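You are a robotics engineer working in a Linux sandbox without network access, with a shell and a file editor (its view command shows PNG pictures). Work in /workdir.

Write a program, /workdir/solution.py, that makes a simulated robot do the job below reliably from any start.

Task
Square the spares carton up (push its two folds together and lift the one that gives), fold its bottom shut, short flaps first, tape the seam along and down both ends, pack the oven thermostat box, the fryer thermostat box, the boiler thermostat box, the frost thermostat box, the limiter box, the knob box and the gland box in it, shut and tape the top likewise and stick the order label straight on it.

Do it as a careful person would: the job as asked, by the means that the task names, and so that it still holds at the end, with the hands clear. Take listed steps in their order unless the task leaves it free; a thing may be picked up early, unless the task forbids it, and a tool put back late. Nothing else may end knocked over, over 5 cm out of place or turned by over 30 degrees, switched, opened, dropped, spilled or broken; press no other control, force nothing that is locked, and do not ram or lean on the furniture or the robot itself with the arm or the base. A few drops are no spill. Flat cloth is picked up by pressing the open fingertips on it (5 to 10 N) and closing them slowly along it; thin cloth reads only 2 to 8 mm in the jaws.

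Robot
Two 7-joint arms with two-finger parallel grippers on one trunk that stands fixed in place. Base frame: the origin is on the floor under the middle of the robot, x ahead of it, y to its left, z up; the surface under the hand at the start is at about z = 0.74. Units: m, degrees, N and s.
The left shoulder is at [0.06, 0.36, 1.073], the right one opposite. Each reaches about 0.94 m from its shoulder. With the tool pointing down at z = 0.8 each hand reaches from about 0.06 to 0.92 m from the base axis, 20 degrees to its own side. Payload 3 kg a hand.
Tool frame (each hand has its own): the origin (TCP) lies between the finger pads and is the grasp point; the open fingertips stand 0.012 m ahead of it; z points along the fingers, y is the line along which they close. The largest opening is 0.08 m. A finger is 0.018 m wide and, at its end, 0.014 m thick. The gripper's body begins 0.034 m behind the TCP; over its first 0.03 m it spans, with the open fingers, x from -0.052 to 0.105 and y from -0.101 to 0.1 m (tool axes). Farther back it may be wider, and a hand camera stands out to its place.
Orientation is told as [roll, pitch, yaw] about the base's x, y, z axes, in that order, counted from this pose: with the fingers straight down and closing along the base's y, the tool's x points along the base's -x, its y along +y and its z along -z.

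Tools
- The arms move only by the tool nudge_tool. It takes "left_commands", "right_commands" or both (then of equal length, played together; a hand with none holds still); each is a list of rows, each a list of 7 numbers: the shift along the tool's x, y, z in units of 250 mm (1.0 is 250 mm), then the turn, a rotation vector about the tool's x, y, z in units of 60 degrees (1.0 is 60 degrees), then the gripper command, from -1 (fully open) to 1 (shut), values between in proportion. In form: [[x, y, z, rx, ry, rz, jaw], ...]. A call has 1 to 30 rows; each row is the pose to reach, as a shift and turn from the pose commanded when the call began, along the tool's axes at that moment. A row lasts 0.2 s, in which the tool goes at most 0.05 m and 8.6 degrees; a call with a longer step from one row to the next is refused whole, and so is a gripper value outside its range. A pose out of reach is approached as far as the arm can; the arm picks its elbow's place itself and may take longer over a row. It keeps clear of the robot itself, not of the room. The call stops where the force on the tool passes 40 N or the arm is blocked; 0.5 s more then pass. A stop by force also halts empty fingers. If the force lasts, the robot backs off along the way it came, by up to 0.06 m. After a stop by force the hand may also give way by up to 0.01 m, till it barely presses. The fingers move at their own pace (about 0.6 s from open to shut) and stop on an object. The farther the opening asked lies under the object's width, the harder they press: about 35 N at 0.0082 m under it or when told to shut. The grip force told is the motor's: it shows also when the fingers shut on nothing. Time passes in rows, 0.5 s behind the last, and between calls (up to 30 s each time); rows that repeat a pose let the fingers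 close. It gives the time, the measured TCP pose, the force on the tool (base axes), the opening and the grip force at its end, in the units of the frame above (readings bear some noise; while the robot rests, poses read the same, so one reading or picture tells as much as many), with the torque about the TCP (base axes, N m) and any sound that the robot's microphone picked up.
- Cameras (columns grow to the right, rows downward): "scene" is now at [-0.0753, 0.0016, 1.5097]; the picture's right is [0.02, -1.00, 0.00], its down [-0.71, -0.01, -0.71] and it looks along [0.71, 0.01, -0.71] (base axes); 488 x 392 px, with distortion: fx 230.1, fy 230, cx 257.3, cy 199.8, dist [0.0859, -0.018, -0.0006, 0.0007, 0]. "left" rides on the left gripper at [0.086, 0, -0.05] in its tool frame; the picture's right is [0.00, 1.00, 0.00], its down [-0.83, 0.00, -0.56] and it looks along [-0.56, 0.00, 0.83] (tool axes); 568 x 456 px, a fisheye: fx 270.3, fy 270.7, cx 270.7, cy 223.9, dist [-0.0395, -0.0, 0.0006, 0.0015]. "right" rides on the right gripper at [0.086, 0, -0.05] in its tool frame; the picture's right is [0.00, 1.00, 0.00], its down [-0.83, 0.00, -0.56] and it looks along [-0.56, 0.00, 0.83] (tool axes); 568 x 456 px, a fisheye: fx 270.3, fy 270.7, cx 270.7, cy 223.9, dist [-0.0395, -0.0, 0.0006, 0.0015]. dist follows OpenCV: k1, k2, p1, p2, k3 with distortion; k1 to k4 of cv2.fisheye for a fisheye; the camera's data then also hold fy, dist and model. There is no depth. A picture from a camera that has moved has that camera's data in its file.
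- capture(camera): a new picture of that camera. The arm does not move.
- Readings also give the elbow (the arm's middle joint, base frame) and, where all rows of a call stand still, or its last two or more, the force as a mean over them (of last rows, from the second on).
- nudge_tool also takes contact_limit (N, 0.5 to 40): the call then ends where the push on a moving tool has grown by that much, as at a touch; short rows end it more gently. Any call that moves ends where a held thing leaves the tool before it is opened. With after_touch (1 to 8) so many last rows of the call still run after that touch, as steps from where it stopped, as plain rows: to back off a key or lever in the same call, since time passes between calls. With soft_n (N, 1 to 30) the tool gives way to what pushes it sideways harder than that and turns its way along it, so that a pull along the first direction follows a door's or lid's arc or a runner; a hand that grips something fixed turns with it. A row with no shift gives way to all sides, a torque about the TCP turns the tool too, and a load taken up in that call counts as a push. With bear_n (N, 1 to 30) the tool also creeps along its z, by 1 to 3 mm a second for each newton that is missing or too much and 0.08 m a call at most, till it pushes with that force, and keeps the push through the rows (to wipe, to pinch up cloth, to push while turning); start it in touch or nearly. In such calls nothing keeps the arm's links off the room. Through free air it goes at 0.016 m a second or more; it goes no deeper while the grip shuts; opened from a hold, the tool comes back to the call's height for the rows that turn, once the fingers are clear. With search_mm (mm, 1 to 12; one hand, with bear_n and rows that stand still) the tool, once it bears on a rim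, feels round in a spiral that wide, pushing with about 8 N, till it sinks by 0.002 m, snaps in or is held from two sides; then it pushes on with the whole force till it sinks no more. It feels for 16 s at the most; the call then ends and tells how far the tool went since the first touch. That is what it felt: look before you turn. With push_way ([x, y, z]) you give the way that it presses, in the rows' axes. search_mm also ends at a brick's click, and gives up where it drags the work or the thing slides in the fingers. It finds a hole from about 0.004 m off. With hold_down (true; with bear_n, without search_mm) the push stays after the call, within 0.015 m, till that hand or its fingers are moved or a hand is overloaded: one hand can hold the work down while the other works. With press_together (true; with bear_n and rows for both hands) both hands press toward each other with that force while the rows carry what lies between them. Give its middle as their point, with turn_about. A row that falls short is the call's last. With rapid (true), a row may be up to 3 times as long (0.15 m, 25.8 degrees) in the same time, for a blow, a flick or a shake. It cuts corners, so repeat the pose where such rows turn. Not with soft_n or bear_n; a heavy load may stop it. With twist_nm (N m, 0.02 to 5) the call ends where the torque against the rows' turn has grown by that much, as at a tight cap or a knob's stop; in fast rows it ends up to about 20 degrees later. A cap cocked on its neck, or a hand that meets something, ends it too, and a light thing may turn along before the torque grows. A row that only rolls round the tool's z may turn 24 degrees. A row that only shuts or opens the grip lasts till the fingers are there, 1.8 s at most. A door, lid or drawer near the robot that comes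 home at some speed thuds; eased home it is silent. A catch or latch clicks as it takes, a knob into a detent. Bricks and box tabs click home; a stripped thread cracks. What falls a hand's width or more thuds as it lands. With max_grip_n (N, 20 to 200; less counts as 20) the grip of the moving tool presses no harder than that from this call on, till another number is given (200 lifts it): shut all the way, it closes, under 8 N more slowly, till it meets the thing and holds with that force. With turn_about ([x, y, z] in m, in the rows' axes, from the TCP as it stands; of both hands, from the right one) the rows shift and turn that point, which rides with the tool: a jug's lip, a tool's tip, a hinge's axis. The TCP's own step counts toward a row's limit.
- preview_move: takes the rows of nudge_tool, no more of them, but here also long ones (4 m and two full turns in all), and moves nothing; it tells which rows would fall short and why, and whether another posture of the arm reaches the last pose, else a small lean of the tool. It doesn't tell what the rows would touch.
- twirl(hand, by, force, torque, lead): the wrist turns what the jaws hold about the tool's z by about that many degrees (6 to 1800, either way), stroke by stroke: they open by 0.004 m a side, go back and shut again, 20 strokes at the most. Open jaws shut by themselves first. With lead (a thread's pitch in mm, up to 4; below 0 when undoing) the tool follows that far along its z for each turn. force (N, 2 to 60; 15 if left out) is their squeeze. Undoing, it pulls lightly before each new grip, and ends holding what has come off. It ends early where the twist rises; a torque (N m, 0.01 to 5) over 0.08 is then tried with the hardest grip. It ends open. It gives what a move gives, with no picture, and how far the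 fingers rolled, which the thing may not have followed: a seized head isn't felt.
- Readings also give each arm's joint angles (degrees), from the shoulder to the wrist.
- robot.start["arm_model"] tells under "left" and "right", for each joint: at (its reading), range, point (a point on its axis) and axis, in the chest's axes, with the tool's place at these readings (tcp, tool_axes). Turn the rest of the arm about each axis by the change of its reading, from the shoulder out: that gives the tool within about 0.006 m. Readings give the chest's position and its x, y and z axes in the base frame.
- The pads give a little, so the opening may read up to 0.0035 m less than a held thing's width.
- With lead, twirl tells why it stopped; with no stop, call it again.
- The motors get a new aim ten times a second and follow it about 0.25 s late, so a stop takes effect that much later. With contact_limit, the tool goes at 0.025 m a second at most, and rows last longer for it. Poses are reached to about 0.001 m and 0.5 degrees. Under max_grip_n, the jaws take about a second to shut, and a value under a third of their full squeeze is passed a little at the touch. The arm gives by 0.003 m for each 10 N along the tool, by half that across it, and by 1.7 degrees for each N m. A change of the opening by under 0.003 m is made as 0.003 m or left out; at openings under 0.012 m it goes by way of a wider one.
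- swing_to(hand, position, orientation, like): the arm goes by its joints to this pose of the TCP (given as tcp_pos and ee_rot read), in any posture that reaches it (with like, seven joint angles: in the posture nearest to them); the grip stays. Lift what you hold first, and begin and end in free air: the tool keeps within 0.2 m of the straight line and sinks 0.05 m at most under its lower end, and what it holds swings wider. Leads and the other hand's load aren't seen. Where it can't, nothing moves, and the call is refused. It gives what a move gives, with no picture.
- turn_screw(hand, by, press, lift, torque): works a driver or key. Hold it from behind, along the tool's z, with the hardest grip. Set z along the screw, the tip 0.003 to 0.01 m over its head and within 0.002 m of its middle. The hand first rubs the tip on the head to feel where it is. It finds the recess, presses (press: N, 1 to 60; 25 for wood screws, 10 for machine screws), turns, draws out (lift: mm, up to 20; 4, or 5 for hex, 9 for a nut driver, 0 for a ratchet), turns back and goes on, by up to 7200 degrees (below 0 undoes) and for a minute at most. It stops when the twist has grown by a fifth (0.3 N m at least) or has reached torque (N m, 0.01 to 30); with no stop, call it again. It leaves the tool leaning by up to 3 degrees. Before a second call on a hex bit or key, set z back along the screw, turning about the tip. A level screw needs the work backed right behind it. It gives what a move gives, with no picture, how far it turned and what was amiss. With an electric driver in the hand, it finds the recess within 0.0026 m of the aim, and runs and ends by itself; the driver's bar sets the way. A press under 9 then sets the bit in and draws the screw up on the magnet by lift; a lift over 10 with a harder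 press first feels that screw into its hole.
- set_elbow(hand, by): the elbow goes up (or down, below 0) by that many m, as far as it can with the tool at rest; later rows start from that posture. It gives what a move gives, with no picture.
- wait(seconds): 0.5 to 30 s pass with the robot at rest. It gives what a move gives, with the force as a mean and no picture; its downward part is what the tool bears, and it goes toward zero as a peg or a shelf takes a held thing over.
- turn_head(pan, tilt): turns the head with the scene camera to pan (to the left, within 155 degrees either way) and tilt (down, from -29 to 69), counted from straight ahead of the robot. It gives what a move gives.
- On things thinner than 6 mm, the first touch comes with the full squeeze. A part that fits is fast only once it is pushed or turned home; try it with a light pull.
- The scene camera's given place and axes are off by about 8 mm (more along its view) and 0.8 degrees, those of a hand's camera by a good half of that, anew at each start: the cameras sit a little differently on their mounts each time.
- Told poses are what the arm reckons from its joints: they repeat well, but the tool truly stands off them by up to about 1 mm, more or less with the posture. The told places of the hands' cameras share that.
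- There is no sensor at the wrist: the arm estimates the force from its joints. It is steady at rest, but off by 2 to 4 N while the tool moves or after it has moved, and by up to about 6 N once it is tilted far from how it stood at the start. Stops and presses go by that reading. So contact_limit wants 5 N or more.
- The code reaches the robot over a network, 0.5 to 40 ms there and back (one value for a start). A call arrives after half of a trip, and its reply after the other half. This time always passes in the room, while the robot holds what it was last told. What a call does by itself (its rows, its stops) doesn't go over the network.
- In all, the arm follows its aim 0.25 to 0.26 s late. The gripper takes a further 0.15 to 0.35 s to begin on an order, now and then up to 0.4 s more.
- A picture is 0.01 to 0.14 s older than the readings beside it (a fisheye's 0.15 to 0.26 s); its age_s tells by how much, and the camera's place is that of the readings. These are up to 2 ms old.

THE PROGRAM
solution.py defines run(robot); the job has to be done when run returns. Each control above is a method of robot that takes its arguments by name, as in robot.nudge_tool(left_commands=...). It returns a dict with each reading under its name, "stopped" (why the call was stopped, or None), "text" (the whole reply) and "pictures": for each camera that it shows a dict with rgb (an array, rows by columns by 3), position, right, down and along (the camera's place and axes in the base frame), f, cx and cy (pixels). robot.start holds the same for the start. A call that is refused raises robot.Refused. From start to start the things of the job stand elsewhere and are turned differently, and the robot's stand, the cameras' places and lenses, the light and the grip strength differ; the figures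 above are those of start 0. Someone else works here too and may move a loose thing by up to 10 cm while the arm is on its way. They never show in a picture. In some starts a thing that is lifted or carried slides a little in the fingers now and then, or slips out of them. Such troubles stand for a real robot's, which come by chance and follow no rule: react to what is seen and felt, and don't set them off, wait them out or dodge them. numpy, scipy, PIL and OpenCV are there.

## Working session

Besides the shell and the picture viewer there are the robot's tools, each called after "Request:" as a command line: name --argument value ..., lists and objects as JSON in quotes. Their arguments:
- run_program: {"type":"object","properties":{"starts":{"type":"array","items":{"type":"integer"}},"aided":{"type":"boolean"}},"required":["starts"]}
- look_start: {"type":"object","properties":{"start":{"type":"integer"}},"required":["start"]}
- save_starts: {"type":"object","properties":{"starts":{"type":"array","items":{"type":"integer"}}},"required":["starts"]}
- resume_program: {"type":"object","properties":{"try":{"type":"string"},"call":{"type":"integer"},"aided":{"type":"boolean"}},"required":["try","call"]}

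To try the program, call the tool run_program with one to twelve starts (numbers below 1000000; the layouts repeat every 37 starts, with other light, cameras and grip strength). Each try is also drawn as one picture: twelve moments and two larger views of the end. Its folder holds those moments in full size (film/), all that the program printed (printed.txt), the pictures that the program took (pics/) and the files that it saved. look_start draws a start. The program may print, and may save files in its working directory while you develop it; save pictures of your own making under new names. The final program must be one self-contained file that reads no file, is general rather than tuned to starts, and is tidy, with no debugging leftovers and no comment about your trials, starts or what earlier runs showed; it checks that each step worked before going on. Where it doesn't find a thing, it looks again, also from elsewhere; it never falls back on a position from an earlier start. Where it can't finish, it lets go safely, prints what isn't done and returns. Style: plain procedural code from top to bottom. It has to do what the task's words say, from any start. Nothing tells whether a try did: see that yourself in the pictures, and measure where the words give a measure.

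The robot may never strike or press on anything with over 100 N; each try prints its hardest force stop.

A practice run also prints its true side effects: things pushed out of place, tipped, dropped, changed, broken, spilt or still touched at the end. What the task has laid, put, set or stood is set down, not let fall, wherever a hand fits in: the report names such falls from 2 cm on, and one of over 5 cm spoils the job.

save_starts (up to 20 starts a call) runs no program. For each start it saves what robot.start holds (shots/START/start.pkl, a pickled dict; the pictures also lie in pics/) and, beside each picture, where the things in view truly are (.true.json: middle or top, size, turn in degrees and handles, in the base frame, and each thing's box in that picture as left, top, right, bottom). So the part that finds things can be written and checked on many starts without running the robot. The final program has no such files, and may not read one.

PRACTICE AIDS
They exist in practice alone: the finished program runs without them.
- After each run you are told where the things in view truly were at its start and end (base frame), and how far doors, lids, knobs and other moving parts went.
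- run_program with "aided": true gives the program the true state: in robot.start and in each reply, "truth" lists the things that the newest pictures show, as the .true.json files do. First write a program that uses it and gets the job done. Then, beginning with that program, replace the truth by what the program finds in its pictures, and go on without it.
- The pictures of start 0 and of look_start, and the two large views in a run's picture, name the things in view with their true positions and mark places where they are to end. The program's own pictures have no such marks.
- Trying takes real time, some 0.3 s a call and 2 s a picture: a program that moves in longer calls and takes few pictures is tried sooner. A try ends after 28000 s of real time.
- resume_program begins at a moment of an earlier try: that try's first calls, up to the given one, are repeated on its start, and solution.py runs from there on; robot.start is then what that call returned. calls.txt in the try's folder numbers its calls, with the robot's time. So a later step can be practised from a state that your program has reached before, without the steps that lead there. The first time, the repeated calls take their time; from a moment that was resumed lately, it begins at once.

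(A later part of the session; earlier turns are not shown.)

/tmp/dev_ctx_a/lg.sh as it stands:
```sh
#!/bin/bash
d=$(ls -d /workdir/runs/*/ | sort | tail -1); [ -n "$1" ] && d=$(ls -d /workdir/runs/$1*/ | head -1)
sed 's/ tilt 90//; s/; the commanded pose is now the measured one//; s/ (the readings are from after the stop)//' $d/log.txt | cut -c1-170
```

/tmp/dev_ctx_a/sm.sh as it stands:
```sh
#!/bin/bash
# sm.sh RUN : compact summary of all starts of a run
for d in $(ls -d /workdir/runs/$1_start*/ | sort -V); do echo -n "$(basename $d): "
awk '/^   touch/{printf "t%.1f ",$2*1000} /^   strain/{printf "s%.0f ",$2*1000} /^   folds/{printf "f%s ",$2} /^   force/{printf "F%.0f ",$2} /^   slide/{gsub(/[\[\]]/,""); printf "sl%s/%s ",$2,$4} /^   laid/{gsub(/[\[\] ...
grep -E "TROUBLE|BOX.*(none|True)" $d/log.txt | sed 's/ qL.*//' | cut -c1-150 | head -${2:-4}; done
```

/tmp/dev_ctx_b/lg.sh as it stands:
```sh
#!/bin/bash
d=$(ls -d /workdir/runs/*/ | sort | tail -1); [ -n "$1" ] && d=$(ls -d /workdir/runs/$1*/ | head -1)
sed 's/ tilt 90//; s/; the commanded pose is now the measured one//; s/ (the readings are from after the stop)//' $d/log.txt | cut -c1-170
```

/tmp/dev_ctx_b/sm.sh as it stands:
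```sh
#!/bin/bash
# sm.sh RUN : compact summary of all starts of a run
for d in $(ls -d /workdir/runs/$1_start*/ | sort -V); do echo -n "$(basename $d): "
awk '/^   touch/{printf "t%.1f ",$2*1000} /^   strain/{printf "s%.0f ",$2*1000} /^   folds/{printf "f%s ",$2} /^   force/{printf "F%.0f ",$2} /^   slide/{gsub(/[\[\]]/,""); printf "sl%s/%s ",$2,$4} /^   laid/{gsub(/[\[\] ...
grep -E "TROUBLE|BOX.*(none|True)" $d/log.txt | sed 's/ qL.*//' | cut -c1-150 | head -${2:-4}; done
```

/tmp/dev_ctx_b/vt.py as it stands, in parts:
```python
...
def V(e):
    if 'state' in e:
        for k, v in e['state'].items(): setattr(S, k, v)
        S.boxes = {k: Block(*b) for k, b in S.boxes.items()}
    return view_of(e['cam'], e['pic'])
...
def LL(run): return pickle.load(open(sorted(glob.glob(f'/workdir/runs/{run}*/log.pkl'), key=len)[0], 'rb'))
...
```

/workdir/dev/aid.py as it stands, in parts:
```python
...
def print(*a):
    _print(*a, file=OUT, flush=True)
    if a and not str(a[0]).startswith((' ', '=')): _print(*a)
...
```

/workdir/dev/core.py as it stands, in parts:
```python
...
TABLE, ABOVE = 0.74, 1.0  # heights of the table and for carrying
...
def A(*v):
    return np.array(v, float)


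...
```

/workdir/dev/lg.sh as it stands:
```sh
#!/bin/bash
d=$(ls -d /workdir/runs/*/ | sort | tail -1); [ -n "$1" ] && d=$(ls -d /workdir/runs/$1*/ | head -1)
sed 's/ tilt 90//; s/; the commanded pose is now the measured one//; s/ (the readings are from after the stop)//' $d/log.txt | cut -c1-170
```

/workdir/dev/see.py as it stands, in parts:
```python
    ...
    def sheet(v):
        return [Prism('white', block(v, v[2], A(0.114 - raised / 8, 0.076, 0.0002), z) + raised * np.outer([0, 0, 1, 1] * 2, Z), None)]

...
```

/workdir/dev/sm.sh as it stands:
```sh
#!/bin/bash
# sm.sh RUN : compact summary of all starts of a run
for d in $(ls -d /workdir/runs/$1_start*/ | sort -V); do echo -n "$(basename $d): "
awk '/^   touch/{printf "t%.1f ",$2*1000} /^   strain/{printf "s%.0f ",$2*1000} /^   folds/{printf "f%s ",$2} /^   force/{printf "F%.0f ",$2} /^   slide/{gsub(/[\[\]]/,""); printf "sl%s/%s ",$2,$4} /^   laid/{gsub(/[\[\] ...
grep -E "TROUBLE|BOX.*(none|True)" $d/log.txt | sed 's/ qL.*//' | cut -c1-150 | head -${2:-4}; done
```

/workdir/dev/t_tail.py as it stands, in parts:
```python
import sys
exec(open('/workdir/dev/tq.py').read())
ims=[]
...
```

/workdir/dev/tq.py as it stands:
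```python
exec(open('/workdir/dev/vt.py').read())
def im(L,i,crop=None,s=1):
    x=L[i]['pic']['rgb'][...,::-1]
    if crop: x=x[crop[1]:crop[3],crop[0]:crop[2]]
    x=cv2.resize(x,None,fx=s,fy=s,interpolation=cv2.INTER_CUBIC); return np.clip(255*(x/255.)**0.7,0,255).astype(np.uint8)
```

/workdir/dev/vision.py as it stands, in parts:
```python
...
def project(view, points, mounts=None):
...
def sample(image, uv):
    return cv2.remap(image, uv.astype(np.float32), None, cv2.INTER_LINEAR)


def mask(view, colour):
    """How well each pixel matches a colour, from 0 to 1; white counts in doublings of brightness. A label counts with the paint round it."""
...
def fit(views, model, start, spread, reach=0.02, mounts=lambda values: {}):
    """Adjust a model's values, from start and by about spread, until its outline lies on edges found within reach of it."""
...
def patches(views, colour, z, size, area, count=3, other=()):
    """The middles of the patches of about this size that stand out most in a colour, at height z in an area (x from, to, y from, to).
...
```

Request:
run_program --starts '[93,99,69,70,71,73,81,97,104,92]' --aided true

```text
start 93: the program ran to its end; ended at 1039 s after 536 calls; force stops 0; side effects: none; picture: runs/112_start93/film.png
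truly, at the start (base frame, m): spares carton middle [0.627, 0.122, 0.742], turned -67.0 degrees; oven thermostat box middle [0.561, 0.354, 0.76], turned -85.0 degrees; spares carton inside top [0.586, 0.104, 0.828], turned -67.0 degrees; fryer thermostat box middle [0.775, 0.325, 0.76], turned -178.0 degrees; boiler thermostat box middle [0.683, 0.409, 0.76], turned -158.0 degrees; frost thermostat box middle [0.532, 0.605, 0.76], turned -23.0 degrees; limiter box middle [0.626, 0.531, 0.758], turned -121.0 degrees; knob box middle [0.806, 0.493, 0.761], turned -43.0 degrees; gland box middle [0.895, 0.436, 0.755], turned 39.0 degrees; order label middle [0.588, -0.371, 0.815], turned -86.0 degrees; spares carton back bottom flap middle [0.606, -0.071, 0.752], turned to 0.0 degrees (shut 90.0, open 0.0); spares carton back wall middle [0.692, -0.035, 0.752], turned to 178.0 degrees (shut 90.0, open 0.0); spares carton back top flap middle [0.779, 0.001, 0.752], turned to 0.0 degrees (shut 90.0, open 0.0); red tape gun middle [0.686, -0.222, 0.769], turned 0.0 degrees; spares carton front bottom flap middle [0.54, 0.086, 0.742], turned to 0.0 degrees (shut 90.0, open 0.0); spares carton left bottom flap middle [0.531, 0.119, 0.749], turned to 0.0 degrees (shut 90.0, open 0.0)
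truly, at the end (base frame, m): spares carton middle [0.636, 0.158, 0.792], turned 0.0 degrees; order label middle [0.637, 0.03, 0.845], turned -89.0 degrees; label feeder middle [0.614, -0.369, 0.777], turned -86.0 degrees
truly, parts that move: spares carton back bottom flap turns from 90 (shut) to 0 (open) degrees: 0 at the start, 0 to 90.3 on the way, 90 at the end; spares carton back wall turns from 90 (shut) to 0 (open) degrees: 178 at the start, 45 to 178 on the way, 90.1 at the end; spares carton back top flap turns from 90 (shut) to 0 (open) degrees: 0 at the start, -24.2 to 90.3 on the way, 90.2 at the end; spares carton front bottom flap turns from 90 (shut) to 0 (open) degrees: 0 at the start, 0 to 90.3 on the way, 90 at the end; spares carton left bottom flap turns from 90 (shut) to 0 (open) degrees: 0 at the start, 0 to 98.8 on the way, 89.9 at the end; spares carton left wall turns from 90 (shut) to 0 (open) degrees: 2 at the start, 2 to 135 on the way, 89.9 at the end; spares carton left top flap turns from 90 (shut) to 0 (open) degrees: 0 at the start, 0 to 99.5 on the way, 89.9 at the end; spares carton front top flap turns from 90 (shut) to 0 (open) degrees: 0 at the start, -24.4 to 90.3 on the way, 90.2 at the end
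The label lies 0.4 degrees off the seam.
The carton is packed, taped and labelled.

start 99: the program ran to its end; ended at 1105 s after 553 calls; force stops 0; side effects: none; picture: runs/112_start99/film.png
truly, at the start (base frame, m): spares carton middle [0.559, 0.06, 0.742], turned -83.0 degrees; oven thermostat box middle [0.616, 0.392, 0.76], turned 169.0 degrees; spares carton inside top [0.515, 0.054, 0.828], turned -83.0 degrees; fryer thermostat box middle [0.618, 0.241, 0.76], turned -72.0 degrees; boiler thermostat box middle [0.891, 0.353, 0.76], turned -146.0 degrees; frost thermostat box middle [0.503, 0.38, 0.76], turned 121.0 degrees; limiter box middle [0.783, 0.269, 0.758], turned 125.0 degrees; knob box middle [0.876, 0.243, 0.761], turned 84.0 degrees; gland box middle [0.775, 0.365, 0.755], turned 16.0 degrees; order label middle [0.753, -0.543, 0.815], turned -66.0 degrees; spares carton back top flap middle [0.674, -0.096, 0.752], turned to 0.0 degrees (shut 90.0, open 0.0); spares carton back wall middle [0.581, -0.108, 0.752], turned to 178.0 degrees (shut 90.0, open 0.0); spares carton back bottom flap middle [0.488, -0.121, 0.752], turned to 0.0 degrees (shut 90.0, open 0.0); spares carton left wall middle [0.555, 0.095, 0.749], turned to 2.0 degrees (shut 90.0, open 0.0); spares carton front top flap middle [0.652, 0.072, 0.742], turned to 0.0 degrees (shut 90.0, open 0.0); spares carton left bottom flap middle [0.465, 0.083, 0.749], turned to 0.0 degrees (shut 90.0, open 0.0)
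truly, at the end (base frame, m): spares carton middle [0.635, 0.077, 0.792], turned 0.0 degrees; order label middle [0.636, -0.058, 0.845], turned -88.0 degrees
truly, parts that move: spares carton back top flap turns from 90 (shut) to 0 (open) degrees: 0 at the start, -25.2 to 90.3 on the way, 90.2 at the end; spares carton back wall turns from 90 (shut) to 0 (open) degrees: 178 at the start, 45 to 178 on the way, 90.1 at the end; spares carton back bottom flap turns from 90 (shut) to 0 (open) degrees: 0 at the start, 0 to 90.3 on the way, 90 at the end; spares carton left wall turns from 90 (shut) to 0 (open) degrees: 2 at the start, 2 to 135 on the way, 89.9 at the end; spares carton front top flap turns from 90 (shut) to 0 (open) degrees: 0 at the start, -25.6 to 90.3 on the way, 90.2 at the end; spares carton left bottom flap turns from 90 (shut) to 0 (open) degrees: 0 at the start, 0 to 99.3 on the way, 89.7 at the end; spares carton front bottom flap turns from 90 (shut) to 0 (open) degrees: 0 at the start, 0 to 90.3 on the way, 90.1 at the end; spares carton left top flap turns from 90 (shut) to 0 (open) degrees: 0 at the start, 0 to 99.3 on the way, 89.9 at the end
The knob box: the knob box is not in the jaws
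The label lies 2.7 degrees off the seam.
The carton is packed, taped and labelled.

start 69: the program ran to its end; ended at 1070 s after 555 calls; force stops 0; side effects: none; picture: runs/112_start69/film.png
truly, at the start (base frame, m): spares carton middle [0.591, 0.005, 0.742], turned -94.0 degrees; oven thermostat box middle [0.638, 0.363, 0.76], turned 100.0 degrees; spares carton inside top [0.547, 0.008, 0.828], turned -94.0 degrees; fryer thermostat box middle [0.588, 0.461, 0.76], turned 32.0 degrees; boiler thermostat box middle [0.747, 0.29, 0.76], turned 154.0 degrees; frost thermostat box middle [0.561, 0.205, 0.76], turned 85.0 degrees; limiter box middle [0.653, 0.232, 0.758], turned -22.0 degrees; knob box middle [0.842, 0.367, 0.761], turned -179.0 degrees; gland box middle [0.756, 0.195, 0.755], turned 172.0 degrees; order label middle [0.601, -0.522, 0.815], turned -84.0 degrees; spares carton back wall middle [0.579, -0.165, 0.752], turned to 178.0 degrees (shut 90.0, open 0.0); spares carton back top flap middle [0.672, -0.172, 0.752], turned to 0.0 degrees (shut 90.0, open 0.0); spares carton back bottom flap middle [0.485, -0.158, 0.752], turned to 0.0 degrees (shut 90.0, open 0.0); red tape gun middle [0.65, -0.349, 0.769], turned -9.0 degrees; spares carton front top flap middle [0.685, -0.002, 0.742], turned to 0.0 degrees (shut 90.0, open 0.0); spares carton left wall middle [0.594, 0.04, 0.749], turned to 2.0 degrees (shut 90.0, open 0.0)
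truly, at the end (base frame, m): spares carton middle [0.635, 0.077, 0.792], turned 0.0 degrees; order label middle [0.636, -0.05, 0.845], turned -89.0 degrees; label feeder middle [0.627, -0.519, 0.777], turned -84.0 degrees; red tape gun middle [0.655, -0.339, 0.769], turned -10.0 degrees
truly, parts that move: spares carton back wall turns from 90 (shut) to 0 (open) degrees: 178 at the start, 45 to 178 on the way, 90.1 at the end; spares carton back top flap turns from 90 (shut) to 0 (open) degrees: 0 at the start, -24.5 to 90.3 on the way, 90.2 at the end; spares carton back bottom flap turns from 90 (shut) to 0 (open) degrees: 0 at the start, 0 to 90.3 on the way, 90 at the end; spares carton front top flap turns from 90 (shut) to 0 (open) degrees: 0 at the start, -24.5 to 90.3 on the way, 90.2 at the end; spares carton left wall turns from 90 (shut) to 0 (open) degrees: 2 at the start, 2 to 135 on the way, 89.9 at the end; spares carton left bottom flap turns from 90 (shut) to 0 (open) degrees: 0 at the start, 0 to 99.3 on the way, 89.8 at the end; spares carton front bottom flap turns from 90 (shut) to 0 (open) degrees: 0 at the start, 0 to 90.3 on the way, 90 at the end; spares carton left top flap turns from 90 (shut) to 0 (open) degrees: 0 at the start, 0 to 99.7 on the way, 89.9 at the end
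The fryer thermostat box: stopped in row 6 (left hand): the held thing left the tool; the commanded pose is now the measured one
The fryer thermostat box: stopped in row 4 (left hand): the held thing left the tool; the commanded pose is now the measured one
The label lies 0.5 degrees off the seam.
The carton is packed, taped and labelled.

start 70: the program ran to its end; ended at 1090 s after 567 calls; force stops 0; side effects: none; picture: runs/112_start70/film.png
truly, at the start (base frame, m): spares carton middle [0.569, 0.088, 0.742], turned -89.0 degrees; oven thermostat box middle [0.521, 0.363, 0.76], turned -75.0 degrees; spares carton inside top [0.524, 0.087, 0.828], turned -89.0 degrees; fryer thermostat box middle [0.882, 0.452, 0.76], turned 143.0 degrees; boiler thermostat box middle [0.811, 0.293, 0.76], turned 160.0 degrees; frost thermostat box middle [0.699, 0.479, 0.76], turned 98.0 degrees; limiter box middle [0.649, 0.561, 0.758], turned 55.0 degrees; knob box middle [0.709, 0.3, 0.761], turned -1.0 degrees; gland box middle [0.784, 0.107, 0.755], turned -94.0 degrees; order label middle [0.615, -0.428, 0.815], turned -88.0 degrees; spares carton back top flap middle [0.665, -0.081, 0.752], turned to 0.0 degrees (shut 90.0, open 0.0); spares carton back wall middle [0.571, -0.082, 0.752], turned to 178.0 degrees (shut 90.0, open 0.0); spares carton front top flap middle [0.662, 0.089, 0.742], turned to 0.0 degrees (shut 90.0, open 0.0); spares carton left top flap middle [0.658, 0.124, 0.749], turned to 0.0 degrees (shut 90.0, open 0.0); spares carton left wall middle [0.568, 0.123, 0.749], turned to 2.0 degrees (shut 90.0, open 0.0); red tape gun middle [0.705, -0.253, 0.769], turned 0.0 degrees
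truly, at the end (base frame, m): spares carton middle [0.635, 0.127, 0.792], turned 0.0 degrees; order label middle [0.635, -0.002, 0.845], turned -89.0 degrees; label feeder middle [0.641, -0.427, 0.777], turned -88.0 degrees
truly, parts that move: spares carton back top flap turns from 90 (shut) to 0 (open) degrees: 0 at the start, -24.9 to 90.3 on the way, 90.2 at the end; spares carton back wall turns from 90 (shut) to 0 (open) degrees: 178 at the start, 45 to 178 on the way, 90.1 at the end; spares carton front top flap turns from 90 (shut) to 0 (open) degrees: 0 at the start, -24.4 to 90.3 on the way, 90.2 at the end; spares carton left top flap turns from 90 (shut) to 0 (open) degrees: 0 at the start, 0 to 99.6 on the way, 89.9 at the end; spares carton left wall turns from 90 (shut) to 0 (open) degrees: 2 at the start, 2 to 135 on the way, 89.9 at the end; spares carton left bottom flap turns from 90 (shut) to 0 (open) degrees: 0 at the start, 0 to 99.5 on the way, 89.8 at the end; spares carton front bottom flap turns from 90 (shut) to 0 (open) degrees: 0 at the start, 0 to 90.3 on the way, 90 at the end; spares carton back bottom flap turns from 90 (shut) to 0 (open) degrees: 0 at the start, 0 to 90.3 on the way, 90 at the end
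The fryer thermostat box: stopped in row 10 (left hand): the held thing left the tool; the commanded pose is now the measured one
The knob box: stopped in row 4 (left hand): the held thing left the tool; the commanded pose is now the measured one
The knob box: stopped in row 9 (left hand): the held thing left the tool; the commanded pose is now the measured one
The knob box: stopped in row 7 (left hand): the held thing left the tool; the commanded pose is now the measured one
The label lies 1.4 degrees off the seam.
The carton is packed, taped and labelled.

start 71: the program ran to its end; ended at 1139 s after 601 calls; force stops 0; side effects: none; picture: runs/112_start71/film.png
truly, at the start (base frame, m): spares carton middle [0.635, 0.02, 0.742], turned -90.0 degrees; oven thermostat box middle [0.61, 0.23, 0.76], turned -85.0 degrees; spares carton inside top [0.59, 0.02, 0.828], turned -90.0 degrees; fryer thermostat box middle [0.739, 0.39, 0.76], turned -107.0 degrees; boiler thermostat box middle [0.753, 0.27, 0.76], turned -106.0 degrees; frost thermostat box middle [0.534, 0.399, 0.76], turned -98.0 degrees; limiter box middle [0.501, 0.304, 0.758], turned 31.0 degrees; knob box middle [0.876, 0.301, 0.761], turned 118.0 degrees; gland box middle [0.873, 0.197, 0.755], turned 159.0 degrees; order label middle [0.675, -0.535, 0.815], turned -90.0 degrees; spares carton back wall middle [0.635, -0.15, 0.752], turned to 178.0 degrees (shut 90.0, open 0.0); spares carton back bottom flap middle [0.541, -0.15, 0.752], turned to 0.0 degrees (shut 90.0, open 0.0); spares carton back top flap middle [0.729, -0.15, 0.752], turned to 0.0 degrees (shut 90.0, open 0.0); spares carton front bottom flap middle [0.541, 0.02, 0.742], turned to 0.0 degrees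 (shut 90.0, open 0.0); spares carton left bottom flap middle [0.545, 0.055, 0.749], turned to 0.0 degrees (shut 90.0, open 0.0); spares carton left wall middle [0.635, 0.055, 0.749], turned to 2.0 degrees (shut 90.0, open 0.0)
truly, at the end (base frame, m): spares carton middle [0.636, 0.078, 0.792], turned 0.0 degrees; order label middle [0.637, -0.053, 0.845], turned -88.0 degrees; label feeder middle [0.701, -0.535, 0.777], turned -90.0 degrees; red tape gun middle [0.656, -0.362, 0.769], turned 2.0 degrees
truly, parts that move: spares carton back wall turns from 90 (shut) to 0 (open) degrees: 178 at the start, 45 to 178 on the way, 90.1 at the end; spares carton back bottom flap turns from 90 (shut) to 0 (open) degrees: 0 at the start, 0 to 90.3 on the way, 90 at the end; spares carton back top flap turns from 90 (shut) to 0 (open) degrees: 0 at the start, -25.2 to 90.3 on the way, 90.1 at the end; spares carton front bottom flap turns from 90 (shut) to 0 (open) degrees: 0 at the start, 0 to 90.3 on the way, 90.1 at the end; spares carton left bottom flap turns from 90 (shut) to 0 (open) degrees: 0 at the start, 0 to 99 on the way, 89.7 at the end; spares carton left wall turns from 90 (shut) to 0 (open) degrees: 2 at the start, 2 to 135 on the way, 89.9 at the end; spares carton left top flap turns from 90 (shut) to 0 (open) degrees: 0 at the start, 0 to 99 on the way, 89.9 at the end; spares carton front top flap turns from 90 (shut) to 0 (open) degrees: 0 at the start, -25.3 to 90.3 on the way, 90.2 at the end
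square_carton: a pose is out of reach
The boiler thermostat box: the boiler thermostat box is not in the jaws
The limiter box: stopped in row 13 (left hand): the held thing left the tool; the commanded pose is now the measured one
take_gun: stopped in row 5 (right hand): the held thing left the tool; the commanded pose is now the measured one
The label lies 0.8 degrees off the seam.
The carton is packed, taped and labelled.

start 73: the program ran to its end; ended at 67 s after 46 calls; force stops 0; side effects: none; picture: runs/112_start73/film.png
truly, at the start (base frame, m): spares carton middle [0.584, 0.122, 0.742], turned -88.0 degrees; oven thermostat box middle [0.483, 0.363, 0.76], turned -175.0 degrees; spares carton inside top [0.54, 0.121, 0.828], turned -88.0 degrees; fryer thermostat box middle [0.666, 0.303, 0.76], turned -115.0 degrees; boiler thermostat box middle [0.813, 0.384, 0.76], turned -53.0 degrees; frost thermostat box middle [0.602, 0.407, 0.76], turned 75.0 degrees; limiter box middle [0.702, 0.485, 0.758], turned -144.0 degrees; knob box middle [0.715, 0.399, 0.761], turned -85.0 degrees; gland box middle [0.68, 0.577, 0.755], turned 71.0 degrees; order label middle [0.76, -0.457, 0.815], turned -100.0 degrees; spares carton back bottom flap middle [0.496, -0.05, 0.752], turned to 0.0 degrees (shut 90.0, open 0.0); spares carton back wall middle [0.59, -0.047, 0.752], turned to 178.0 degrees (shut 90.0, open 0.0); spares carton front bottom flap middle [0.491, 0.119, 0.742], turned to 0.0 degrees (shut 90.0, open 0.0); spares carton left bottom flap middle [0.493, 0.155, 0.749], turned to 0.0 degrees (shut 90.0, open 0.0); spares carton left wall middle [0.583, 0.157, 0.749], turned to 2.0 degrees (shut 90.0, open 0.0); spares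 carton back top flap middle [0.684, -0.045, 0.752], turned to 0.0 degrees (shut 90.0, open 0.0)
truly, at the end (base frame, m): oven thermostat box middle [0.483, 0.363, 0.76], turned -175.0 degrees; spares carton inside top [0.54, 0.121, 0.828], turned -88.0 degrees; fryer thermostat box middle [0.666, 0.303, 0.76], turned -115.0 degrees; boiler thermostat box middle [0.813, 0.384, 0.76], turned -53.0 degrees; frost thermostat box middle [0.602, 0.407, 0.76], turned 75.0 degrees; limiter box middle [0.702, 0.485, 0.758], turned -144.0 degrees; knob box middle [0.715, 0.399, 0.761], turned -85.0 degrees; gland box middle [0.68, 0.577, 0.755], turned 71.0 degrees; order label middle [0.76, -0.457, 0.815], turned -100.0 degrees
truly, parts that move: spares carton back bottom flap turns from 90 (shut) to 0 (open) degrees: 0 at the start, 0 to 0 on the way, 0 at the end; spares carton back wall turns from 90 (shut) to 0 (open) degrees: 178 at the start, 178 to 178 on the way, 178 at the end; spares carton front bottom flap turns from 90 (shut) to 0 (open) degrees: 0 at the start, 0 to 0 on the way, 0 at the end; spares carton left bottom flap turns from 90 (shut) to 0 (open) degrees: 0 at the start, 0 to 0 on the way, 0 at the end; spares carton left wall turns from 90 (shut) to 0 (open) degrees: 2 at the start, 2 to 2 on the way, 2 at the end; spares carton back top flap turns from 90 (shut) to 0 (open) degrees: 0 at the start, 0 to 0 on the way, 0 at the end; spares carton left top flap turns from 90 (shut) to 0 (open) degrees: 0 at the start, 0 to 0 on the way, 0 at the end; spares carton front top flap turns from 90 (shut) to 0 (open) degrees: 0 at the start, 0 to 0 on the way, 0 at the end
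look_over: the flat carton is not to be seen
look_over: the flat carton is not to be seen
look_over: the flat carton is not to be seen
Not done: find the things; square the carton up; fold the bottom shut; tape the bottom; turn the carton over; pack the boxes; fold the top shut; tape the top; stick the label on.

start 81: the program ran to its end; ended at 1034 s after 540 calls; force stops 0; side effects: none; picture: runs/112_start81/film.png
truly, at the start (base frame, m): spares carton middle [0.648, 0.015, 0.742], turned -90.0 degrees; oven thermostat box middle [0.563, 0.313, 0.76], turned -123.0 degrees; spares carton inside top [0.603, 0.015, 0.828], turned -90.0 degrees; fryer thermostat box middle [0.726, 0.273, 0.76], turned -109.0 degrees; boiler thermostat box middle [0.815, 0.405, 0.76], turned 167.0 degrees; frost thermostat box middle [0.703, 0.408, 0.76], turned -89.0 degrees; limiter box middle [0.868, 0.119, 0.758], turned 18.0 degrees; knob box middle [0.854, 0.034, 0.761], turned -57.0 degrees; gland box middle [0.849, 0.233, 0.755], turned 37.0 degrees; order label middle [0.732, -0.523, 0.815], turned -83.0 degrees; spares carton back bottom flap middle [0.554, -0.155, 0.752], turned to 0.0 degrees (shut 90.0, open 0.0); spares carton back wall middle [0.647, -0.155, 0.752], turned to 178.0 degrees (shut 90.0, open 0.0); spares carton front bottom flap middle [0.554, 0.015, 0.742], turned to 0.0 degrees (shut 90.0, open 0.0); spares carton left bottom flap middle [0.558, 0.05, 0.749], turned to 0.0 degrees (shut 90.0, open 0.0); spares carton back top flap middle [0.741, -0.155, 0.752], turned to 0.0 degrees (shut 90.0, open 0.0); spares carton left wall middle [0.648, 0.05, 0.749], turned to 2.0 degrees (shut 90.0, open 0.0)
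truly, at the end (base frame, m): spares carton middle [0.636, 0.077, 0.792], turned 0.0 degrees; order label middle [0.634, -0.053, 0.845], turned -89.0 degrees; red tape gun middle [0.669, -0.359, 0.769], turned 0.0 degrees
truly, parts that move: spares carton back bottom flap turns from 90 (shut) to 0 (open) degrees: 0 at the start, 0 to 90.3 on the way, 90 at the end; spares carton back wall turns from 90 (shut) to 0 (open) degrees: 178 at the start, 45 to 178 on the way, 90.1 at the end; spares carton front bottom flap turns from 90 (shut) to 0 (open) degrees: 0 at the start, 0 to 90.3 on the way, 90.1 at the end; spares carton left bottom flap turns from 90 (shut) to 0 (open) degrees: 0 at the start, 0 to 98.6 on the way, 89.8 at the end; spares carton back top flap turns from 90 (shut) to 0 (open) degrees: 0 at the start, -24.4 to 90.3 on the way, 90.2 at the end; spares carton left wall turns from 90 (shut) to 0 (open) degrees: 2 at the start, 2 to 135 on the way, 89.9 at the end; spares carton left top flap turns from 90 (shut) to 0 (open) degrees: 0 at the start, 0 to 99.3 on the way, 89.9 at the end; spares carton front top flap turns from 90 (shut) to 0 (open) degrees: 0 at the start, -24.7 to 90.3 on the way, 90.2 at the end
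The knob box: the knob box is not in the jaws
The limiter box: stopped in row 4 (left hand): the held thing left the tool; the commanded pose is now the measured one
The label lies 1.5 degrees off the seam.
The carton is packed, taped and labelled.

start 97: the program ran to its end; ended at 1204 s after 627 calls; force stops 0; side effects: none; picture: runs/112_start97/film.png
truly, at the start (base frame, m): spares carton middle [0.687, 0.019, 0.742], turned -75.0 degrees; oven thermostat box middle [0.759, 0.332, 0.76], turned 111.0 degrees; spares carton inside top [0.644, 0.007, 0.828], turned -75.0 degrees; fryer thermostat box middle [0.507, 0.296, 0.76], turned 84.0 degrees; boiler thermostat box middle [0.656, 0.25, 0.76], turned 114.0 degrees; frost thermostat box middle [0.503, 0.166, 0.76], turned -30.0 degrees; limiter box middle [0.606, 0.361, 0.758], turned -174.0 degrees; knob box middle [0.868, 0.228, 0.761], turned 149.0 degrees; gland box middle [0.773, 0.458, 0.755], turned 115.0 degrees; order label middle [0.683, -0.53, 0.815], turned -127.0 degrees; spares carton back bottom flap middle [0.64, -0.17, 0.752], turned to 0.0 degrees (shut 90.0, open 0.0); spares carton front bottom flap middle [0.596, -0.005, 0.742], turned to 0.0 degrees (shut 90.0, open 0.0); spares carton left bottom flap middle [0.591, 0.03, 0.749], turned to 0.0 degrees (shut 90.0, open 0.0); spares carton left wall middle [0.678, 0.052, 0.749], turned to 2.0 degrees (shut 90.0, open 0.0); spares carton back wall middle [0.73, -0.146, 0.752], turned to 178.0 degrees (shut 90.0, open 0.0); red tape gun middle [0.65, -0.357, 0.769], turned 0.0 degrees
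truly, at the end (base frame, m): spares carton middle [0.63, 0.07, 0.792], turned 2.0 degrees; order label middle [0.638, -0.06, 0.845], turned -86.0 degrees; label feeder middle [0.703, -0.546, 0.777], turned -127.0 degrees; red tape gun middle [0.661, -0.366, 0.769], turned -3.0 degrees
truly, parts that move: spares carton back bottom flap turns from 90 (shut) to 0 (open) degrees: 0 at the start, 0 to 90.3 on the way, 90 at the end; spares carton front bottom flap turns from 90 (shut) to 0 (open) degrees: 0 at the start, 0 to 90.3 on the way, 90.1 at the end; spares carton left bottom flap turns from 90 (shut) to 0 (open) degrees: 0 at the start, 0 to 99.2 on the way, 89.9 at the end; spares carton left wall turns from 90 (shut) to 0 (open) degrees: 2 at the start, 2 to 135 on the way, 89.9 at the end; spares carton back wall turns from 90 (shut) to 0 (open) degrees: 178 at the start, 45 to 178 on the way, 90.1 at the end; spares carton left top flap turns from 90 (shut) to 0 (open) degrees: 0 at the start, 0 to 99.6 on the way, 89.9 at the end; spares carton front top flap turns from 90 (shut) to 0 (open) degrees: 0 at the start, -25.2 to 90.3 on the way, 90.2 at the end; spares carton back top flap turns from 90 (shut) to 0 (open) degrees: 0 at the start, -24.8 to 90.3 on the way, 90.2 at the end
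The boiler thermostat box: stopped in row 7 (left hand): the held thing left the tool; the commanded pose is now the measured one
take_gun: stopped in row 5 (right hand): the held thing left the tool; the commanded pose is now the measured one
The label lies 0.8 degrees off the seam.
The carton is packed, taped and labelled.

start 104: the program ran to its end; ended at 1005 s after 519 calls; force stops 0; side effects: none; picture: runs/112_start104/film.png
truly, at the start (base frame, m): spares carton middle [0.567, 0.024, 0.742], turned -75.0 degrees; oven thermostat box middle [0.657, 0.23, 0.76], turned 107.0 degrees; spares carton inside top [0.524, 0.013, 0.828], turned -75.0 degrees; fryer thermostat box middle [0.531, 0.288, 0.76], turned 69.0 degrees; boiler thermostat box middle [0.831, 0.302, 0.76], turned 122.0 degrees; frost thermostat box middle [0.576, 0.433, 0.76], turned 63.0 degrees; limiter box middle [0.639, 0.318, 0.758], turned 95.0 degrees; knob box middle [0.745, 0.369, 0.761], turned -91.0 degrees; gland box middle [0.767, 0.472, 0.755], turned 87.0 degrees; order label middle [0.753, -0.53, 0.815], turned -100.0 degrees; spares carton back top flap middle [0.703, -0.114, 0.752], turned to 0.0 degrees (shut 90.0, open 0.0); spares carton back wall middle [0.612, -0.139, 0.752], turned to 178.0 degrees (shut 90.0, open 0.0); carton leaflet middle [0.961, -0.105, 0.873], turned -96.0 degrees; spares carton back bottom flap middle [0.522, -0.164, 0.752], turned to 0.0 degrees (shut 90.0, open 0.0); spares carton front top flap middle [0.658, 0.049, 0.742], turned to 0.0 degrees (shut 90.0, open 0.0); red tape gun middle [0.655, -0.346, 0.769], turned 6.0 degrees
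truly, at the end (base frame, m): spares carton middle [0.636, 0.078, 0.792], turned 0.0 degrees; order label middle [0.636, -0.05, 0.845], turned -89.0 degrees; red tape gun middle [0.656, -0.34, 0.769], turned 6.0 degrees
truly, parts that move: spares carton back top flap turns from 90 (shut) to 0 (open) degrees: 0 at the start, -24.9 to 90.3 on the way, 90.2 at the end; spares carton back wall turns from 90 (shut) to 0 (open) degrees: 178 at the start, 45 to 178 on the way, 90.1 at the end; spares carton back bottom flap turns from 90 (shut) to 0 (open) degrees: 0 at the start, 0 to 90.3 on the way, 90 at the end; spares carton front top flap turns from 90 (shut) to 0 (open) degrees: 0 at the start, -24.6 to 90.3 on the way, 90.2 at the end; spares carton left top flap turns from 90 (shut) to 0 (open) degrees: 0 at the start, 0 to 99.4 on the way, 89.9 at the end; spares carton left wall turns from 90 (shut) to 0 (open) degrees: 2 at the start, 2 to 135 on the way, 89.9 at the end; spares carton left bottom flap turns from 90 (shut) to 0 (open) degrees: 0 at the start, 0 to 99.5 on the way, 89.8 at the end; spares carton front bottom flap turns from 90 (shut) to 0 (open) degrees: 0 at the start, 0 to 90.3 on the way, 90.1 at the end
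The label lies 1.1 degrees off the seam.
The carton is packed, taped and labelled.

start 92: the program ran to its end; ended at 978 s after 501 calls; force stops 0; side effects: none; picture: runs/112_start92/film.png
truly, at the start (base frame, m): spares carton middle [0.578, 0.085, 0.742], turned -76.0 degrees; oven thermostat box middle [0.526, 0.29, 0.76], turned -80.0 degrees; spares carton inside top [0.534, 0.074, 0.828], turned -76.0 degrees; fryer thermostat box middle [0.643, 0.392, 0.76], turned 155.0 degrees; boiler thermostat box middle [0.85, 0.248, 0.76], turned -99.0 degrees; frost thermostat box middle [0.53, 0.413, 0.76], turned 43.0 degrees; limiter box middle [0.728, 0.272, 0.758], turned 157.0 degrees; knob box middle [0.75, 0.451, 0.761], turned 8.0 degrees; gland box middle [0.918, 0.384, 0.755], turned 2.0 degrees; order label middle [0.709, -0.506, 0.815], turned -112.0 degrees; spares carton back bottom flap middle [0.526, -0.102, 0.752], turned to 0.0 degrees (shut 90.0, open 0.0); spares carton back wall middle [0.617, -0.08, 0.752], turned to 178.0 degrees (shut 90.0, open 0.0); spares carton front bottom flap middle [0.486, 0.063, 0.742], turned to 0.0 degrees (shut 90.0, open 0.0); spares carton left bottom flap middle [0.482, 0.098, 0.749], turned to 0.0 degrees (shut 90.0, open 0.0); spares carton left wall middle [0.569, 0.119, 0.749], turned to 2.0 degrees (shut 90.0, open 0.0); spares carton back top flap middle [0.709, -0.058, 0.752], turned to 0.0 degrees (shut 90.0, open 0.0)
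truly, at the end (base frame, m): spares carton middle [0.636, 0.091, 0.792], turned 1.0 degrees; order label middle [0.639, -0.041, 0.845], turned -90.0 degrees
truly, parts that move: spares carton back bottom flap turns from 90 (shut) to 0 (open) degrees: 0 at the start, 0 to 90.3 on the way, 90 at the end; spares carton back wall turns from 90 (shut) to 0 (open) degrees: 178 at the start, 45 to 178 on the way, 90.1 at the end; spares carton front bottom flap turns from 90 (shut) to 0 (open) degrees: 0 at the start, 0 to 90.3 on the way, 90.1 at the end; spares carton left bottom flap turns from 90 (shut) to 0 (open) degrees: 0 at the start, 0 to 99.7 on the way, 89.8 at the end; spares carton left wall turns from 90 (shut) to 0 (open) degrees: 2 at the start, 2 to 135 on the way, 89.9 at the end; spares carton back top flap turns from 90 (shut) to 0 (open) degrees: 0 at the start, -25.2 to 90.3 on the way, 90.2 at the end; spares carton left top flap turns from 90 (shut) to 0 (open) degrees: 0 at the start, 0 to 99.6 on the way, 89.9 at the end; spares carton front top flap turns from 90 (shut) to 0 (open) degrees: 0 at the start, -25.6 to 90.3 on the way, 90.2 at the end
The gland box: stopped in row 10 (left hand): the held thing left the tool; the commanded pose is now the measured one
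The label lies 1.1 degrees off the seam.
The carton is packed, taped and labelled.
```

```bash
cd /workdir/dev; ./sm.sh 112 3
```

```text
112_start69: c0.86 f0.68 t8.0 s9 aside0.01 F20 sl2/0.62 F20 sl-1/0.69 laid1,2,-0.6  [1 -40 845] 1.0 0 troubles 0 t 1070 calls 555
112_start70: c0.89 f0.56 t6.8 s7 aside0.01 F27 sl1/0.69 F27 sl1/0.58 laid-2,0,0.1  [-0 -42 845] 1.0 0 troubles 0 t 1090 calls 567
   BOX knob 0.85 [631 283] err [-0 0] 30 True 90 80
   BOX knob 0.79 [631 283] err [-0 0] 30 True 90 81
   BOX knob 0.85 [640 265] err [-1 -1] -4 True 90 85
112_start71: c1.0 f0.6 t5.9 s7 aside0.01 F36 sl-2/0.7 F37 aside0.01 F37 sl0/0.64 laid-2,-2,-0.2  [1 -44 845] 2.0 0 troubles 2 t 1139 calls 601
   TROUBLE call 76 t 139 ['square_carton:1582', 'park:254', 'both:170', 'go:165']
   TROUBLE call 477 t 892 ['take_gun:1336', 'go:165']
112_start73: 
   TROUBLE call 10 t 19 ['look_over:1560']
   TROUBLE call 25 t 40 ['look_over:1560']
   TROUBLE call 41 t 64 ['look_over:1560']
112_start81: c0.98 f0.56 t7.7 s8 F38 sl1/0.58 F38 sl0/0.73 laid-3,0,0.4  [-2 -43 845] 1.0 0 troubles 0 t 1034 calls 540
112_start92: c0.94 f0.39 t6.5 s7 F29 sl2/0.66 F29 sl1/0.72 laid-2,-2,-1.1  [1 -45 845] -1.0 0 troubles 0 t 978 calls 501
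112_start93: c0.98 f0.57 t7.8 s9 aside0.04 F30 sl1/0.77 aside0.04 F30 sl0/0.79 laid0,2,-0.2  [1 -41 845] 1.0 0 troubles 0 t 1039 calls 536
112_start97: c0.97 f0.58 t6.6 s8 F28 sl-2/0.81 F28 sl-2/0.77 F28 F28 sl-1/0.81 laid1,-2,-0.3  [3 -43 845] 2.0 0 troubles 1 t 1204 calls 627
   TROUBLE call 512 t 967 ['take_gun:1336', 'go:165']
112_start99: c0.85 f0.42 t6.1 s7 F42 sl0/0.77 F42 sl-1/0.71 laid-2,0,1.5  [1 -48 845] 2.0 0 troubles 0 t 1106 calls 553
112_start104: c0.94 f0.73 t7.8 s8 F26 sl0/0.73 F26 sl1/0.75 laid-1,0,-0.2  [-0 -41 845] 1.0 0 troubles 0 t 1005 calls 519
```

```bash
cd /workdir/dev; python3 lv.py 112_start73 0.9 3 0,1,2; ./lg.sh 112_start71 | grep -B6 -A4 "^square_carton: " | cut -c1-200;  ./lg.sh 112_start97 | grep -B24 -A8 "whole False" | cut -c1-120
```

```text
/workdir/runs/112_start73/ (410, 1533, 3)
   BOX gland 0.81 [872 195] err [-1 -2] 0 False 0 13
   gripped gland 0.059 94.9
   move knob (('left', -90, 15, 0, 0.018, 0), '[815 480 0]', 0)
   settle left False [1 -2 0]
   BOX knob 0.76 [874 303] err [-2 2] -2 False 0 14
   gripped knob 0.0493 123.2
square_carton: a pose is out of reach
   TROUBLE call 76 t 139 ['square_carton:1582', 'park:254', 'both:170', 'go:165'] qL[-18 58 16 27  1 98 -99] qR[-13 -31 -5 145 -3 66 -16]
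   gun [612 -390] 0.2 0.99 err [0 2] 0.2
   label [674 -534] -0.2 1.00 err [-1 1] -0.2
   folds 0.6 [-1 6] 0.4
   [111.  -8.] [3. 0.] 0.0231 [-1.9  0.2 -0. ] snap, rip, rip | 14 43 2 77 80 66 59
   [112.   7.] [10.  0.] 0.0223 [-1.6  0.1 -2.6] rip | 16 36 0 86 84 63 50
   [110.   7.] [10.  0.] 0.0223 [-1.6  0.7 -4.9]  | 16 36 0 86 84 63 50
   [54.  7.] [10.  0.] 0.027 [-0.6 -0.1 -6.8]  | 16 27 2 100 87 61 45
   [-116.    7.] [10.  0.] 0.027 [-0.1 -0.3 -6.4] rip, rip, rip | 18 3 7 133 98 56 34
   [-142.    1.] [96.  0.] 0.0219 [ 0.6 -0.3  0.5] rip | 24 23 13 163 145 94 -103
   [-142.   -6.] [96.  0.] 0.0219 [ 1.2 -0.6 -1.6]  | 26 25 11 162 144 96 -105
   [-138.   -6.] [96.  0.] 0.0219 [ 1.9 -1.1 -1.5]  | 26 26 10 162 144 96 -105
   [-136.   -6.] [96.  0.] 0.0221 [ 2.  -0.8 -1.8]  | 26 26 10 161 144 95 -105
   [-134.   -6.] [96.  0.] 0.0221 [ 3.1 -1.1 -1.3]  | 26 26 10 161 143 95 -105
   [-133.   -6.] [96.  0.] 0.0223 [ 4.1 -1.2 -1.5]  | 25 26 10 161 143 95 -104
   [-133.  -35.] [96.  0.] 0.025 [ 2.2 -1.3 -1.7]  | 26 33 9 158 141 98 -108
   [-133.  -49.] [96.  0.] 0.0265 [ 0.9 -1.4 -2.3]  | 26 36 8 156 141 99 -109
   [-134.  -51.] [62. 14.] 0.0248 [-0.6 -0.2 -0.5]  | 23 6 14 160 142 69 -69
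   [-134.  -52.] [48. 14.] 0.0257 [-1.1  0.3 -2.5] rip | 22 1 13 156 134 61 -48
   [-134.  -52.] [44. 14.] 0.0264 [-0.4 -0.3 -2.7]  | 21 1 13 154 131 59 -42
   [-134.  -53.] [40. 14.] 0.027 [-0.5 -0.5 -3. ] rip | 21 1 13 152 128 58 -35
   [-134.  -53.] [37. 14.] 0.0274 [-0.5 -0.7 -3.9]  | 20 1 12 151 126 57 -31
   [-132.  -54.] [35. 14.] 0.0279 [-0.5 -0.8 -3.7]  | 20 1 12 150 124 56 -28
   [-129.  -55.] [33. 14.] 0.0284 [-1.1 -0.6 -4.1] rip | 20 2 12 148 121 56 -24
   [-125.  -55.] [33. 14.] 0.0284 [-0.4 -0.7 -4.4]  | 20 2 12 148 121 56 -24
   [-184.  -55.] [33. 14.] 0.0287 [-0.6  0.1 -2.7] rip, rip | 22 -4 14 156 128 56 -27
   [-169.   30.] [8. 0.] 0.0219 [ 0.1 -0.5  0.3]  | 18 -5 9 140 99 56 39
   taped F [4 -2 3] [-3 -4 -6] lag [-0 0 1] [-0 -1 1] th=90 ltf=90 ftf=90 btf=90 [629 70 792] 2.0
   whole False
   gun back [-47 17 1] 0.0 0 0.0219
   gun [614 -368] -0.0 1.00 err [-0 1] -0.0
   label [680 -528] -37.5 1.00 err [-3 2] -0.5
   carton [-2 -7] 2.8 sk-1 0.97 err [0 0] 0.8
   gun [614 -368] -0.0 0.99 err [0 1] -0.0
   label [680 -528] -37.5 1.00 err [-3 2] -0.5
   aside 0.0
   gun gripped [-42 17 -0] 0.0 0 0.0219
```

View /workdir/view/a.png

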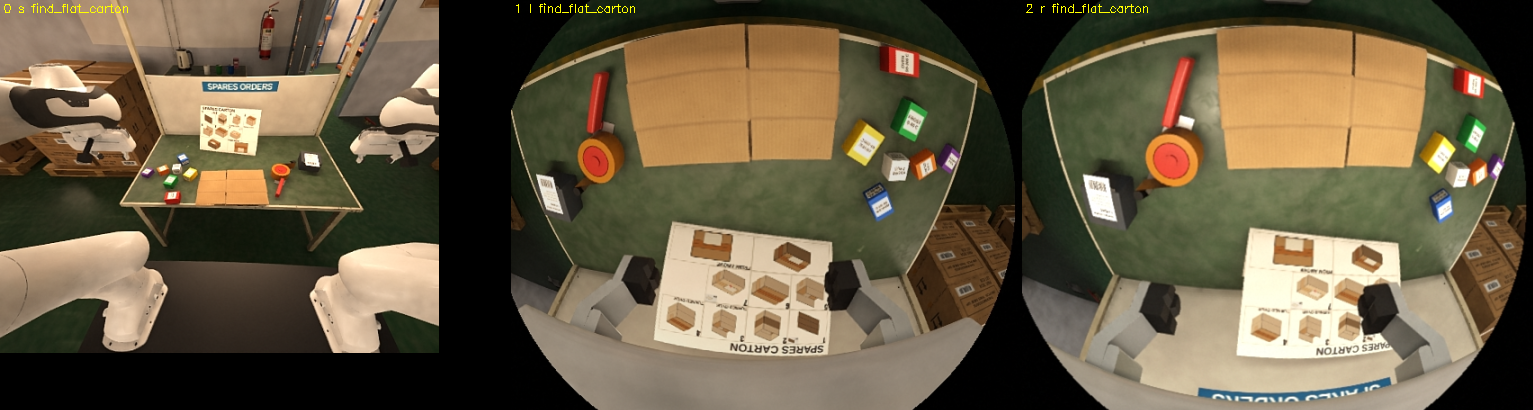

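```bash
cd /workdir/dev; python3 - <<'E'
exec(open('/workdir/dev/tq.py').read())
L=LL('112_start73'); ims=[]
for i in (0,1,2):
    v=V(L[i]); m=mask(v,'card')
    ims.append(cv2.cvtColor(np.uint8(255*m),cv2.COLOR_GRAY2BGR))
    P=patches([v], 'card', TABLE + 0.01, 0.3, (0.4, 0.92, -0.45, 0.5), 2); print(P)
    f=fit([v],flat_carton,(0.588,0.0376,-88),A(0.05,0.05,20),0.05); print(f)
    for p in ((0.6,0.03,0.75),(0.8,0.0,0.74),(0.5,-0.45,0.74)):
        uv=project(v,A(*p)[None,None]); print(sample(v.hsv,uv), sample(v.rgb,uv))
    print(np.percentile(v.hsv[...,2],99))
sheet(ims,3,420)
E
```

```text
[array([0.608, 0.07 , 0.   ]), array([ 0.68 , -0.222,  0.   ])]
Fit(values=array([  0.566,   0.023, -89.869]), share=np.float64(0.59375))
[[[29.819  0.625  0.953]]] [[[0.953 0.654 0.358]]]
[[[57.835  0.404  0.442]]] [[[0.442 0.435 0.263]]]
[[[56.715  0.385  0.379]]] [[[0.379 0.371 0.233]]]
0.9992134
[array([0.592, 0.054, 0.   ]), array([ 0.676, -0.234,  0.   ])]
Fit(values=array([  0.58 ,   0.034, -89.276]), share=np.float64(0.45098039215686275))
[[[32.531  0.569  0.735]]] [[[0.735 0.544 0.317]]]
[[[68.204  0.365  0.345]]] [[[0.328 0.345 0.219]]]
[[[70.363  0.358  0.284]]] [[[0.266 0.284 0.182]]]
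0.91604066
[array([0.6  , 0.022, 0.   ]), array([ 0.7  , -0.262,  0.   ])]
Fit(values=array([  0.589,   0.039, -88.303]), share=np.float64(0.5196078431372549))
[[[33.513  0.541  0.893]]] [[[0.893 0.679 0.409]]]
[[[69.687  0.307  0.482]]] [[[0.458 0.482 0.334]]]
[[[74.704  0.328  0.328]]] [[[0.302 0.328 0.221]]]
0.9998674
```

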